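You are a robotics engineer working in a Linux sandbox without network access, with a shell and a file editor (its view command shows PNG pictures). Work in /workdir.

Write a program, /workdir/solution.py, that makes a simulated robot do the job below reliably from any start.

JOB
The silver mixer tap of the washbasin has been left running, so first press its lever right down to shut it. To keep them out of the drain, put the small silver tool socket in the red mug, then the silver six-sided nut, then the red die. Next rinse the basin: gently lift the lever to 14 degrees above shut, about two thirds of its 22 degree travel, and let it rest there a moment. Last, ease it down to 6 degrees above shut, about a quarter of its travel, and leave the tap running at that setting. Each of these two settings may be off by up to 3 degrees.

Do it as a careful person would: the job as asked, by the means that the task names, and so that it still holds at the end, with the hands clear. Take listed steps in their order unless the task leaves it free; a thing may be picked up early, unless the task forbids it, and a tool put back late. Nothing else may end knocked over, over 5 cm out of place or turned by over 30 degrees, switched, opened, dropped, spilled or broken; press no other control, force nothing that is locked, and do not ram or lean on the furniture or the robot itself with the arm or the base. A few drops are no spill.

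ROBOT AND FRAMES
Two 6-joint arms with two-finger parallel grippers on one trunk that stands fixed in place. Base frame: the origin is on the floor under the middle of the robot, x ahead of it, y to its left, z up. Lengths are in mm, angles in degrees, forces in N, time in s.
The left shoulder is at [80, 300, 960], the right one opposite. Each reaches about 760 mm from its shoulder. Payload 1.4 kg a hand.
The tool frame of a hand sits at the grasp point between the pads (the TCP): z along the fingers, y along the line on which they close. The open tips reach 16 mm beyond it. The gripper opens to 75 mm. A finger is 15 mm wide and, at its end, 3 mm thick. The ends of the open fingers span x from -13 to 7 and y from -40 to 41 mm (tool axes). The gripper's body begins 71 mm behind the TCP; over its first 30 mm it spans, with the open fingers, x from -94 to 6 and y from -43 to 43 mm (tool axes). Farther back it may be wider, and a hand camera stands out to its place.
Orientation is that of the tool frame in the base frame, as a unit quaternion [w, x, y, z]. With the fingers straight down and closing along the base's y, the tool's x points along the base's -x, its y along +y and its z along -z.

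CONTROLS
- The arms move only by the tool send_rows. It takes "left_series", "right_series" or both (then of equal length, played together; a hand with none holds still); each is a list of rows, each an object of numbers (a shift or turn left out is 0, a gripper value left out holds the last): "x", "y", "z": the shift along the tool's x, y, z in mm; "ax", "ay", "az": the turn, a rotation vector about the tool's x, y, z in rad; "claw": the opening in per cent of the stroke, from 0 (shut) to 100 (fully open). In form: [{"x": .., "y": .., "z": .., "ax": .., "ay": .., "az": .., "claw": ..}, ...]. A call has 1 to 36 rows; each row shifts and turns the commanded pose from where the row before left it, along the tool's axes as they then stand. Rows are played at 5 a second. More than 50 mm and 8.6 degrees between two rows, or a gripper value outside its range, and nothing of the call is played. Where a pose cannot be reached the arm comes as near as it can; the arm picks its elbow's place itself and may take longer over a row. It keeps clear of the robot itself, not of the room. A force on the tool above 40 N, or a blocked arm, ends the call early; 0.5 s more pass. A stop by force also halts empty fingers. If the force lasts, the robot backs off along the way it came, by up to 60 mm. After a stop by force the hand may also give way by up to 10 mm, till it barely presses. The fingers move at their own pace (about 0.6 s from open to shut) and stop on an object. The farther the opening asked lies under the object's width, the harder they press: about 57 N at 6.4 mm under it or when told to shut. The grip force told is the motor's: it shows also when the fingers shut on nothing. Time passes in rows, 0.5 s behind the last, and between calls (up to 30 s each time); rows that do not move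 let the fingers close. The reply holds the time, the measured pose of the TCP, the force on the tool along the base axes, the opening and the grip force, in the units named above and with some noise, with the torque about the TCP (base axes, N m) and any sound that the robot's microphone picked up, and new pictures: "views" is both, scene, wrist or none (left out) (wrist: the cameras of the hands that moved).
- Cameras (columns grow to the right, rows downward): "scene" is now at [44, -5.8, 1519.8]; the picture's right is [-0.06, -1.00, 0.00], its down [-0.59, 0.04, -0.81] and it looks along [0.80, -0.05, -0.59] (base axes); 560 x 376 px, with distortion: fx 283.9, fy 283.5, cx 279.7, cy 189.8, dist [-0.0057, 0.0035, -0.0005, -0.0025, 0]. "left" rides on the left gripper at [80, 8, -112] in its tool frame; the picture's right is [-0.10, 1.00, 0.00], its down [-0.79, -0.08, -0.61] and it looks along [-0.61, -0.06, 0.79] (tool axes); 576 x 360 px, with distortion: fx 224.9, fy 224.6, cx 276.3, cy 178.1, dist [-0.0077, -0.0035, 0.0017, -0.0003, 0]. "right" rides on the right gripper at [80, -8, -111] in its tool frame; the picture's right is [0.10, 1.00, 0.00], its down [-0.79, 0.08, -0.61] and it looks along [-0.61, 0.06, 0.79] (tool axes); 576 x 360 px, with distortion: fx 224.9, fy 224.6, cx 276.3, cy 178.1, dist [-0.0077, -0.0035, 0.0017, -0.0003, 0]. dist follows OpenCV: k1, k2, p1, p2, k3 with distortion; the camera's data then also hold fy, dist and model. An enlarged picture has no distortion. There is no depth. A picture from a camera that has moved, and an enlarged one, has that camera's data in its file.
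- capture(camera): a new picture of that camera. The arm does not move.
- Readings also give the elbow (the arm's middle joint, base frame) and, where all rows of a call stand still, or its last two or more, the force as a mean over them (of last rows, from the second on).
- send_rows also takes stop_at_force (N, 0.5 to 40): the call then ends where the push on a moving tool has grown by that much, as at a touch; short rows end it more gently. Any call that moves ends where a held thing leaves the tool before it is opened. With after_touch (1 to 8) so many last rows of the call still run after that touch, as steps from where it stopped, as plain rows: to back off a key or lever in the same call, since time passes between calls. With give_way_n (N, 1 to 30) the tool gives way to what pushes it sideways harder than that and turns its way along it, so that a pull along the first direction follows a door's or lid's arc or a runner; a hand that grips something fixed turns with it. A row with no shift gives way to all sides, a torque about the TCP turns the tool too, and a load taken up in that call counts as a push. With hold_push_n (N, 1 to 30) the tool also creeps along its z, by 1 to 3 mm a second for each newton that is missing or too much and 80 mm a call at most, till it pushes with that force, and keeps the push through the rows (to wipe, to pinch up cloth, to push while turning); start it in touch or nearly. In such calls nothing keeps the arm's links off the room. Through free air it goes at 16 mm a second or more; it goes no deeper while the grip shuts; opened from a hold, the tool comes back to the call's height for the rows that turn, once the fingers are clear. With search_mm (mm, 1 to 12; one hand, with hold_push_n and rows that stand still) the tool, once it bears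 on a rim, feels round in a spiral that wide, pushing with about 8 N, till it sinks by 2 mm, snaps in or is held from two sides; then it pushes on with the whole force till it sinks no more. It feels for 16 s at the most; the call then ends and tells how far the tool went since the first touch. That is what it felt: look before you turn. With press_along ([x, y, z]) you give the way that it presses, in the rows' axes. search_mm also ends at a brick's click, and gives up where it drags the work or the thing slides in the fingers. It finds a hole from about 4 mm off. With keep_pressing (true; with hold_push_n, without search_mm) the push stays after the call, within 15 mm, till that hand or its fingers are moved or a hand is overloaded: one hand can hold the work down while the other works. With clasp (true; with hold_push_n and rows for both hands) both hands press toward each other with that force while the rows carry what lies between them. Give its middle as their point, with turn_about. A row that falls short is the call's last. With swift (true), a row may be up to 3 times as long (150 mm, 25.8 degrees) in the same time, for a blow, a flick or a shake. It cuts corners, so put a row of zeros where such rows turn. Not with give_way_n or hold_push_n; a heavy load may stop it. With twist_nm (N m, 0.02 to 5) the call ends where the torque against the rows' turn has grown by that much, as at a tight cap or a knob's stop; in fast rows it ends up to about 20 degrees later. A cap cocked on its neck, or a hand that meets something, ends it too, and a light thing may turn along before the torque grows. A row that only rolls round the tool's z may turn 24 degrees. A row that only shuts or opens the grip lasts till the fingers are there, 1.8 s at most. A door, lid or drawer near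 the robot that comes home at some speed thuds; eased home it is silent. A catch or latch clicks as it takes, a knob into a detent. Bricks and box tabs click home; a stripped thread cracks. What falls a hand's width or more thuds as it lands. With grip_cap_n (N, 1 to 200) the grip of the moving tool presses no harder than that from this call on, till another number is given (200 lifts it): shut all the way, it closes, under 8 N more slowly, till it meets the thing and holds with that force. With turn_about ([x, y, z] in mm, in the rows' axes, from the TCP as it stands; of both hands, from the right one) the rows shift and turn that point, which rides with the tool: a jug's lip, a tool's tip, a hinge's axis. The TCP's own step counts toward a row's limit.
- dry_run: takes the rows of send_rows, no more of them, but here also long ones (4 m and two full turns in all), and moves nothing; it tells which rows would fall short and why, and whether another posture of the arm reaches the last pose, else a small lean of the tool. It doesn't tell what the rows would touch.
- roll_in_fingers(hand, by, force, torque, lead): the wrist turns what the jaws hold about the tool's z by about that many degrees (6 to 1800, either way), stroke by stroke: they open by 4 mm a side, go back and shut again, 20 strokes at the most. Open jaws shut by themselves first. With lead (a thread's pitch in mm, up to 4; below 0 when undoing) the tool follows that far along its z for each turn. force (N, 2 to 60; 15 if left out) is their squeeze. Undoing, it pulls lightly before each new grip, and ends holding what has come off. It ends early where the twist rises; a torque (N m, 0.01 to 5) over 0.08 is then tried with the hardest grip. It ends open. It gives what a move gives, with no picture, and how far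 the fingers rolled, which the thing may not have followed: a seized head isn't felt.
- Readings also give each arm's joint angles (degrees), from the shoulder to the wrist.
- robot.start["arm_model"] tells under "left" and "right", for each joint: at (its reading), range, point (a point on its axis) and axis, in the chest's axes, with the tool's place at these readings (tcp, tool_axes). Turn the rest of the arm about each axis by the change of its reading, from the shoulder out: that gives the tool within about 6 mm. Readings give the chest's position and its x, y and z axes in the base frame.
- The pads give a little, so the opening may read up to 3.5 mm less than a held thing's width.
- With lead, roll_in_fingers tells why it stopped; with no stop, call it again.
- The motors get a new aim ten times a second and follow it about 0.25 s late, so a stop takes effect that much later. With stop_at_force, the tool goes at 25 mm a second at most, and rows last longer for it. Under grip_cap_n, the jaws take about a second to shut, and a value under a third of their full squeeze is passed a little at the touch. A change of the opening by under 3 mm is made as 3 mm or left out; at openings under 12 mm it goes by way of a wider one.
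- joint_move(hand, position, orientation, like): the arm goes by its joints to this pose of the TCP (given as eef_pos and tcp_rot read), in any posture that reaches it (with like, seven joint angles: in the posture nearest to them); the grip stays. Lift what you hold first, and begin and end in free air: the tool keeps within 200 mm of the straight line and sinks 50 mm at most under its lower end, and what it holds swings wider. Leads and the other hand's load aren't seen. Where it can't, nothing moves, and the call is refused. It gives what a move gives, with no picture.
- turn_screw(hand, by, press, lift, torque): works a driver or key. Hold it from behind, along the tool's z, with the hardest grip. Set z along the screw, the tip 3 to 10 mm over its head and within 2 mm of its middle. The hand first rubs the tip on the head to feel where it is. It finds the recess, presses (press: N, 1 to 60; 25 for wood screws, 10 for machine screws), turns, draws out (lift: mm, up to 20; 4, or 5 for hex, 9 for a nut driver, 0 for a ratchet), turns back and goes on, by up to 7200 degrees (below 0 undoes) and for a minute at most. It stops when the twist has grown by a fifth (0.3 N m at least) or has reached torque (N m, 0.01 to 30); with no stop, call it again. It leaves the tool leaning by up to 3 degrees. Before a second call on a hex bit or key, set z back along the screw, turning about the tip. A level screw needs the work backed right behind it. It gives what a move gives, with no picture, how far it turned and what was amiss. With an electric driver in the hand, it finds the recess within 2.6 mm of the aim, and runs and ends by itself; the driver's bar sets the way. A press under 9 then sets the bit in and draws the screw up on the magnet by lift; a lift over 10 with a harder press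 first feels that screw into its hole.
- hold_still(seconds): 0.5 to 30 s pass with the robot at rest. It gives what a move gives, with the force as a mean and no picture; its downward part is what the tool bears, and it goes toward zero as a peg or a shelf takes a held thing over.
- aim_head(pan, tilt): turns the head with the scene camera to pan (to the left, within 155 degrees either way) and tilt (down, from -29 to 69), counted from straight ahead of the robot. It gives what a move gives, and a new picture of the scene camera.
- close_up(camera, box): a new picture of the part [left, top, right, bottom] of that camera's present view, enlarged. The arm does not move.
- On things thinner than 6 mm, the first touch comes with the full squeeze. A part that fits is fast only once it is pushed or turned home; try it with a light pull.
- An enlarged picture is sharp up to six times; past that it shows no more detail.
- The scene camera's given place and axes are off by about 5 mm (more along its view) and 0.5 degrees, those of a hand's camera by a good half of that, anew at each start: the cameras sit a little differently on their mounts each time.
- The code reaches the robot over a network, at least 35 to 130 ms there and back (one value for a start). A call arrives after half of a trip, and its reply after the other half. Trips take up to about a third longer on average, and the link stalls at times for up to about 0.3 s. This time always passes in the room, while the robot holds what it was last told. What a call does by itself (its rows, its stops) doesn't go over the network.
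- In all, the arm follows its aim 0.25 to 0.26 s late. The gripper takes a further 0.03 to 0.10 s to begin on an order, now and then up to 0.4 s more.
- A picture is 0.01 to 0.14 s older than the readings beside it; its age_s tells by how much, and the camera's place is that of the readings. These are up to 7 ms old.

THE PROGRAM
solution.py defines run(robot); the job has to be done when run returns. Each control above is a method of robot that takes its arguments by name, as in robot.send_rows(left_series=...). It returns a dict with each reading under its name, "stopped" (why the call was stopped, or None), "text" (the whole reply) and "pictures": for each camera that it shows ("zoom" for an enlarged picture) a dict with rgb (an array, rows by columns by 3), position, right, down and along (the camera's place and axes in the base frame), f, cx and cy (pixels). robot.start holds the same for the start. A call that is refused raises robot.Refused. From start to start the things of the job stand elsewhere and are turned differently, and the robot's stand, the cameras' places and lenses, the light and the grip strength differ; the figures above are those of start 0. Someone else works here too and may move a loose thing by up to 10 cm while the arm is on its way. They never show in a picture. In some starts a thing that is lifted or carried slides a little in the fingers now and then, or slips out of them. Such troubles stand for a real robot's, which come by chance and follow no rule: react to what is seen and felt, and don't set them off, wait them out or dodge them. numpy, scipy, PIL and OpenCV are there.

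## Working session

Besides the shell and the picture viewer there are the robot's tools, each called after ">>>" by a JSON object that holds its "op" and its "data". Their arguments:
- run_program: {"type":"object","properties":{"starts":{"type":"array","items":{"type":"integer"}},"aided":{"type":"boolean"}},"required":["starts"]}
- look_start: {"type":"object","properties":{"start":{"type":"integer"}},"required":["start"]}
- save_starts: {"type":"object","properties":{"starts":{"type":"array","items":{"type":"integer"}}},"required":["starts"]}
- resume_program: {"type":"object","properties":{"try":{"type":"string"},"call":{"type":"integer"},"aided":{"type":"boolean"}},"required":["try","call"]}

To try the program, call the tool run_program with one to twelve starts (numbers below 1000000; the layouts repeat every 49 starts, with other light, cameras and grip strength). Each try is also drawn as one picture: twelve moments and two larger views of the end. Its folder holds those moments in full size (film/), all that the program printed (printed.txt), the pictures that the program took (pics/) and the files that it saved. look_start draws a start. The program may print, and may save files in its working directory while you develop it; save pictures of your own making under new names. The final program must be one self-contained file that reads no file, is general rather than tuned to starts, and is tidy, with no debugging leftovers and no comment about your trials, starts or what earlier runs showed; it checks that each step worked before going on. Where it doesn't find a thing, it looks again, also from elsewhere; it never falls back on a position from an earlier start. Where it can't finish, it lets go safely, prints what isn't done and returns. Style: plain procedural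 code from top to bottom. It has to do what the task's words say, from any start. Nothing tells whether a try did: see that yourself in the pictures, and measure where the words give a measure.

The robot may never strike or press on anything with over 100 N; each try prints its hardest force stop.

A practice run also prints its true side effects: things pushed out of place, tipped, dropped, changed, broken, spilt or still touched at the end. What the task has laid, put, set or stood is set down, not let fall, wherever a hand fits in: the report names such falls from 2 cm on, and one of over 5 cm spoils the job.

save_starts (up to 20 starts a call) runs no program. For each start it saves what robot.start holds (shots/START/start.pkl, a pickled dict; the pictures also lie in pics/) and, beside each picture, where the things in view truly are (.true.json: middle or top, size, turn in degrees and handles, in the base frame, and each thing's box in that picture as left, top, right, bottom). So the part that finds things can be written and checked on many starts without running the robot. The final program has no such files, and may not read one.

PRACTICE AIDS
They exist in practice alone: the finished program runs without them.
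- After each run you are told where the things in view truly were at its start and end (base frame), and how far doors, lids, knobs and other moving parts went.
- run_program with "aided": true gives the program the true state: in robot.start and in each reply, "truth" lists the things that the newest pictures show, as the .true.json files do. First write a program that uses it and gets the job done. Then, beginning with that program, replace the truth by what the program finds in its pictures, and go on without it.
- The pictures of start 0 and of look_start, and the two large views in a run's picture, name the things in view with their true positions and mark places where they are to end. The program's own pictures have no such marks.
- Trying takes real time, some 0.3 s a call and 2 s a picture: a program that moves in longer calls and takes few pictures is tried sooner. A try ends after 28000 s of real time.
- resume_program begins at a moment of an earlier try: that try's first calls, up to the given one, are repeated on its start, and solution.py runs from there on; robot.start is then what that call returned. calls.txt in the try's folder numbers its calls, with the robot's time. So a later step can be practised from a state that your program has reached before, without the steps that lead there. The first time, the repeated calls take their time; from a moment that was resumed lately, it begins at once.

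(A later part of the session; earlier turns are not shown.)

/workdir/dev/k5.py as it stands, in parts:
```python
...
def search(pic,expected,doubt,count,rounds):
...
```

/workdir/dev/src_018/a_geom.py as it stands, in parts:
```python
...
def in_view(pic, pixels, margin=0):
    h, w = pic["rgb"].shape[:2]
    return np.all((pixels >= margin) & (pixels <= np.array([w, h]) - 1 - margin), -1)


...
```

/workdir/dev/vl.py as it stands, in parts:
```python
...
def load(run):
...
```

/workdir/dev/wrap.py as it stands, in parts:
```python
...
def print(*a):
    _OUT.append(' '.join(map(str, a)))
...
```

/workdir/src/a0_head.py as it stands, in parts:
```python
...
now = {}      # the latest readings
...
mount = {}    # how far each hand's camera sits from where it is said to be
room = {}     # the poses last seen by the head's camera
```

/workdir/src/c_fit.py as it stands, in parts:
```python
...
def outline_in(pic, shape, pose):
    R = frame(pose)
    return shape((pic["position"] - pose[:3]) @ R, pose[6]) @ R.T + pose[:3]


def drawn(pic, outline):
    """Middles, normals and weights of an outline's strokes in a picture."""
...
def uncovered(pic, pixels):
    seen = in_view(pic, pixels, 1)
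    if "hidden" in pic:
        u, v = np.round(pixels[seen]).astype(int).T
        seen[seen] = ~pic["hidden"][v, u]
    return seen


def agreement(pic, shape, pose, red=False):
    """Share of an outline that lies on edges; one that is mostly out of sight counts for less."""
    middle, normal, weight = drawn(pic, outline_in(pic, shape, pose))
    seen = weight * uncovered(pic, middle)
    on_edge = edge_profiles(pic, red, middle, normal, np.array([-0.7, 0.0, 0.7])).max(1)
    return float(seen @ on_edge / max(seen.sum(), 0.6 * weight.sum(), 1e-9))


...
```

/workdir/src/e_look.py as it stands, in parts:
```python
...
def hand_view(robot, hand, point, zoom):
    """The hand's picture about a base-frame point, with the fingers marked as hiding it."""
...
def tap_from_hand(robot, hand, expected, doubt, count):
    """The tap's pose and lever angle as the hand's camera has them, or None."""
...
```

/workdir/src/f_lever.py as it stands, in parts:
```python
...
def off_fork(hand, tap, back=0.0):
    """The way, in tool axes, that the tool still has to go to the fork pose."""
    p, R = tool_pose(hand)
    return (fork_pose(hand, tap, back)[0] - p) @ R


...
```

View /workdir/dev/t.png

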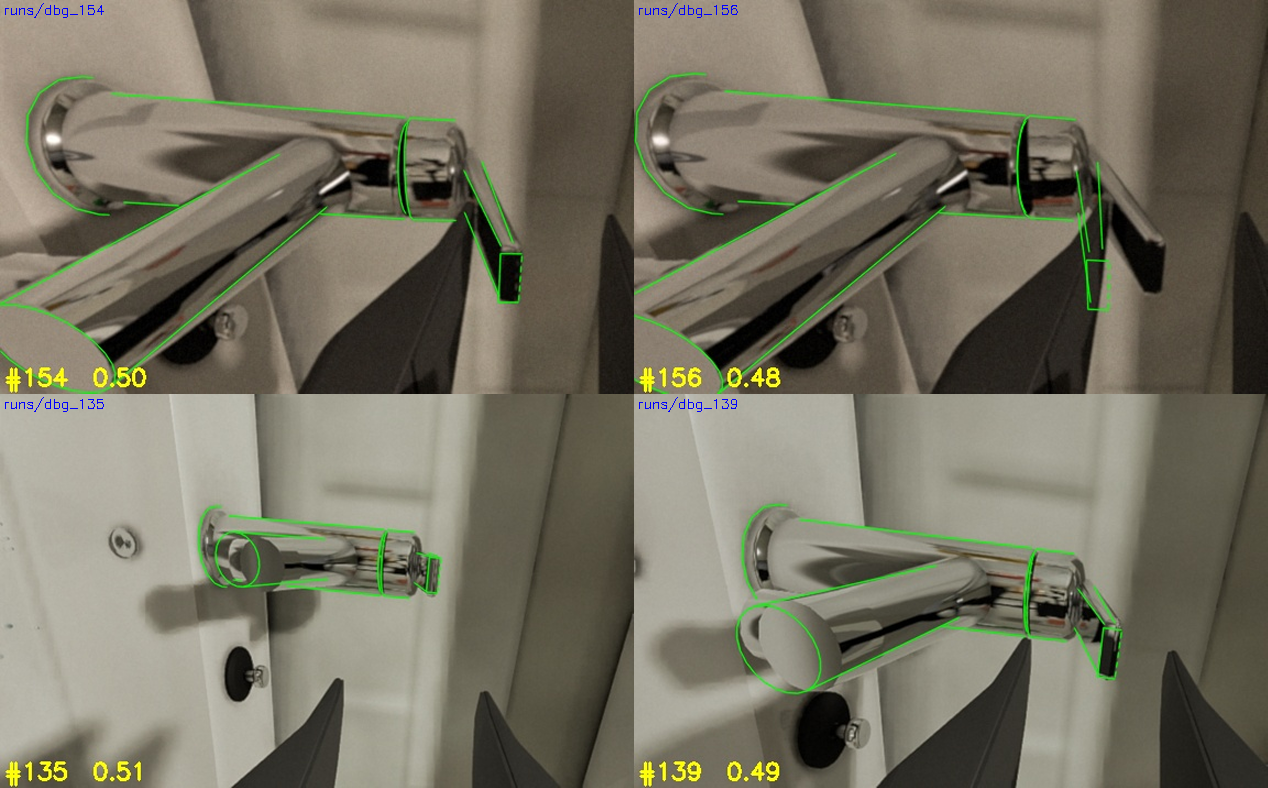

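```bash
cd /workdir && cat > dev/t9.py <<'EOF'
# re-run tap_from_hand on logged pictures; usage: t9.py tag part nparts runs...
exec(open('/workdir/dev/vl.py').read())
import re,os
if os.environ.get('PATCH'): exec(open(os.environ['PATCH']).read())
tag,part,parts=sys.argv[1],int(sys.argv[2]),int(sys.argv[3]); res=[]
runs=sorted(sum([glob.glob(f'/workdir/runs/{a}*') for a in sys.argv[4:]],[]))[part::parts]
for r in runs:
    L=pickle.load(open(r+'/log.pkl','rb')); tr=open(r+'/trace.txt').read().split('\n'); S=[]; st={}
    for n,k,o in L: st={**st,**{a:b for a,b in o.items() if a!='pictures'}}; S.append(st)
    prev=None; last=''
    for l in tr:
        m=re.match(r'#(\d+) t\d+ (\w+) (.*)',l)
        if not m: continue
        i,f,rest=int(m[1]),m[2],m[3]
        if f=='check_mount': mount[rest.split()[0]]=np.array(re.search(r'\[(.*?)\]',rest)[1].split(),float)
        if f=='tap_from_head' and rest[0]=='[': room['tap']=np.array(re.search(r'\[(.*?)\]',rest)[1].split(),float); prev=None
        if f in('nod','go'): last=f
        if f=='tap_from_hand' and rest[0]=='[':
            old=np.array(re.search(r'\[(.*?)\]',rest)[1].split(),float)+np.r_[room['tap'][:6],0]; true=re.search(r'true (\S+)',rest)[1]
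            now.clear(); now.update(S[i]); z=dict(L[i][2]['pictures']['zoom']); enlarged=lambda *a: z
            a=(room['tap'],[15,15,15,3,3,2.5,1],80) if prev is None else (prev,[2,2,2,.6,.6,.6,4],12) if last=='nod' else (prev,[4,4,4,1.2,1.2,1.2,1],25)
            if true!='None' and (prev is None or last!='nod' or abs(float(true)-lasttrue)>0.2 or i%3==0):
                o=tap_from_hand(None,'right',*a)
                res.append(dict(run=r.split('/')[-1],i=i,kind='first' if prev is None else last,old=old,new=o,true=float(true),s=0 if o is None else agreement(hand_view(None,'right',o[:3],1),tap_shape,o),off=None if o is None else off_fork('right',o)))
                lasttrue=float(true)
            prev=old
pickle.dump(res,open(f'/workdir/dev/t9_{tag}{part}.pkl','wb'))
EOF
cat > dev/t9s.py <<'EOF'
import pickle,sys,glob,numpy as np
np.set_printoptions(precision=2,suppress=True,linewidth=200)
R=sum([pickle.load(open(f,'rb')) for f in glob.glob(f'/workdir/dev/t9_{sys.argv[1]}[0-9].pkl')],[])
for kind in('first','go','nod'):
    Q=[r for r in R if r['kind']==kind]; ok=[r for r in Q if r['new'] is not None]
    print(kind,len(Q),'None',len(Q)-len(ok))
    for w in('old','new'): print('  ',w,np.percentile([r[w][6]-r['true'] for r in ok],[0,1,5,50,95,99,100]))
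    print('   score',np.percentile([r['s'] for r in ok],[0,1,5,50]),'off y',np.percentile([r['off'][1] for r in ok],[0,1,99,100]))
print([(r['run'],r['i'],r['kind'],None if r['new'] is None else round(float(r['new'][6]),1),r['true']) for r in R if r['new'] is None or abs(r['new'][6]-r['true'])>1.5])
EOF
python - <<'EOF'
def sub(f,a,b):
    s=open(f).read(); assert s.count(a)==1,(f,a,s.count(a)); open(f,'w').write(s.replace(a,b))
sub('/workdir/src/c_fit.py','''    """Share of an outline that lies on edges; one that is mostly out of sight counts for less."""
    middle, normal, weight = drawn(pic, outline_in(pic, shape, pose))
    seen = weight * uncovered(pic, middle)
''','''    """Share of an outline that lies on edges; one that is hidden or mostly out of view counts for less."""
    middle, normal, weight = drawn(pic, outline_in(pic, shape, pose))
    seen = weight * in_view(pic, middle, 1)
''')
EOF
time (python dev/t9.py a 0 2 019 021 & python dev/t9.py a 1 2 019 021; wait); python dev/t9s.py a
```

```text
first 40 None 0
   old [-1.4  -1.17 -0.7   0.15  1.31  3.43  4.6 ]
   new [-1.45 -1.23 -0.69  0.1   1.34  1.42  1.44]
   score [0.16 0.17 0.19 0.36] off y [-12.56 -12.17  33.92  34.53]
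go 163 None 0
   old [-0.4  -0.4  -0.3   0.    0.69  1.43  4.  ]
   new [-0.58 -0.48 -0.32 -0.    0.68  1.4   3.84]
   score [0.14 0.15 0.19 0.31] off y [-4.   -3.73 20.07 22.47]
nod 401 None 0
   old [-10.2  -0.7  -0.4   0.    0.3   0.5   2.4]
   new [-1.9  -0.69 -0.4  -0.01  0.29  0.44  0.91]
   score [0.12 0.13 0.15 0.26] off y [-16.5  -15.76  19.19  20.09]
[('021_start51', 137, 'go', 3.8, -0.0), ('021_start51', 139, 'go', 2.2, -0.0), ('021_start68', 197, 'nod', 10.0, 11.6), ('021_start68', 199, 'nod', 9.1, 11.0)]
real	2m26.767s
user	4m37.431s
sys	0m0.964s
```

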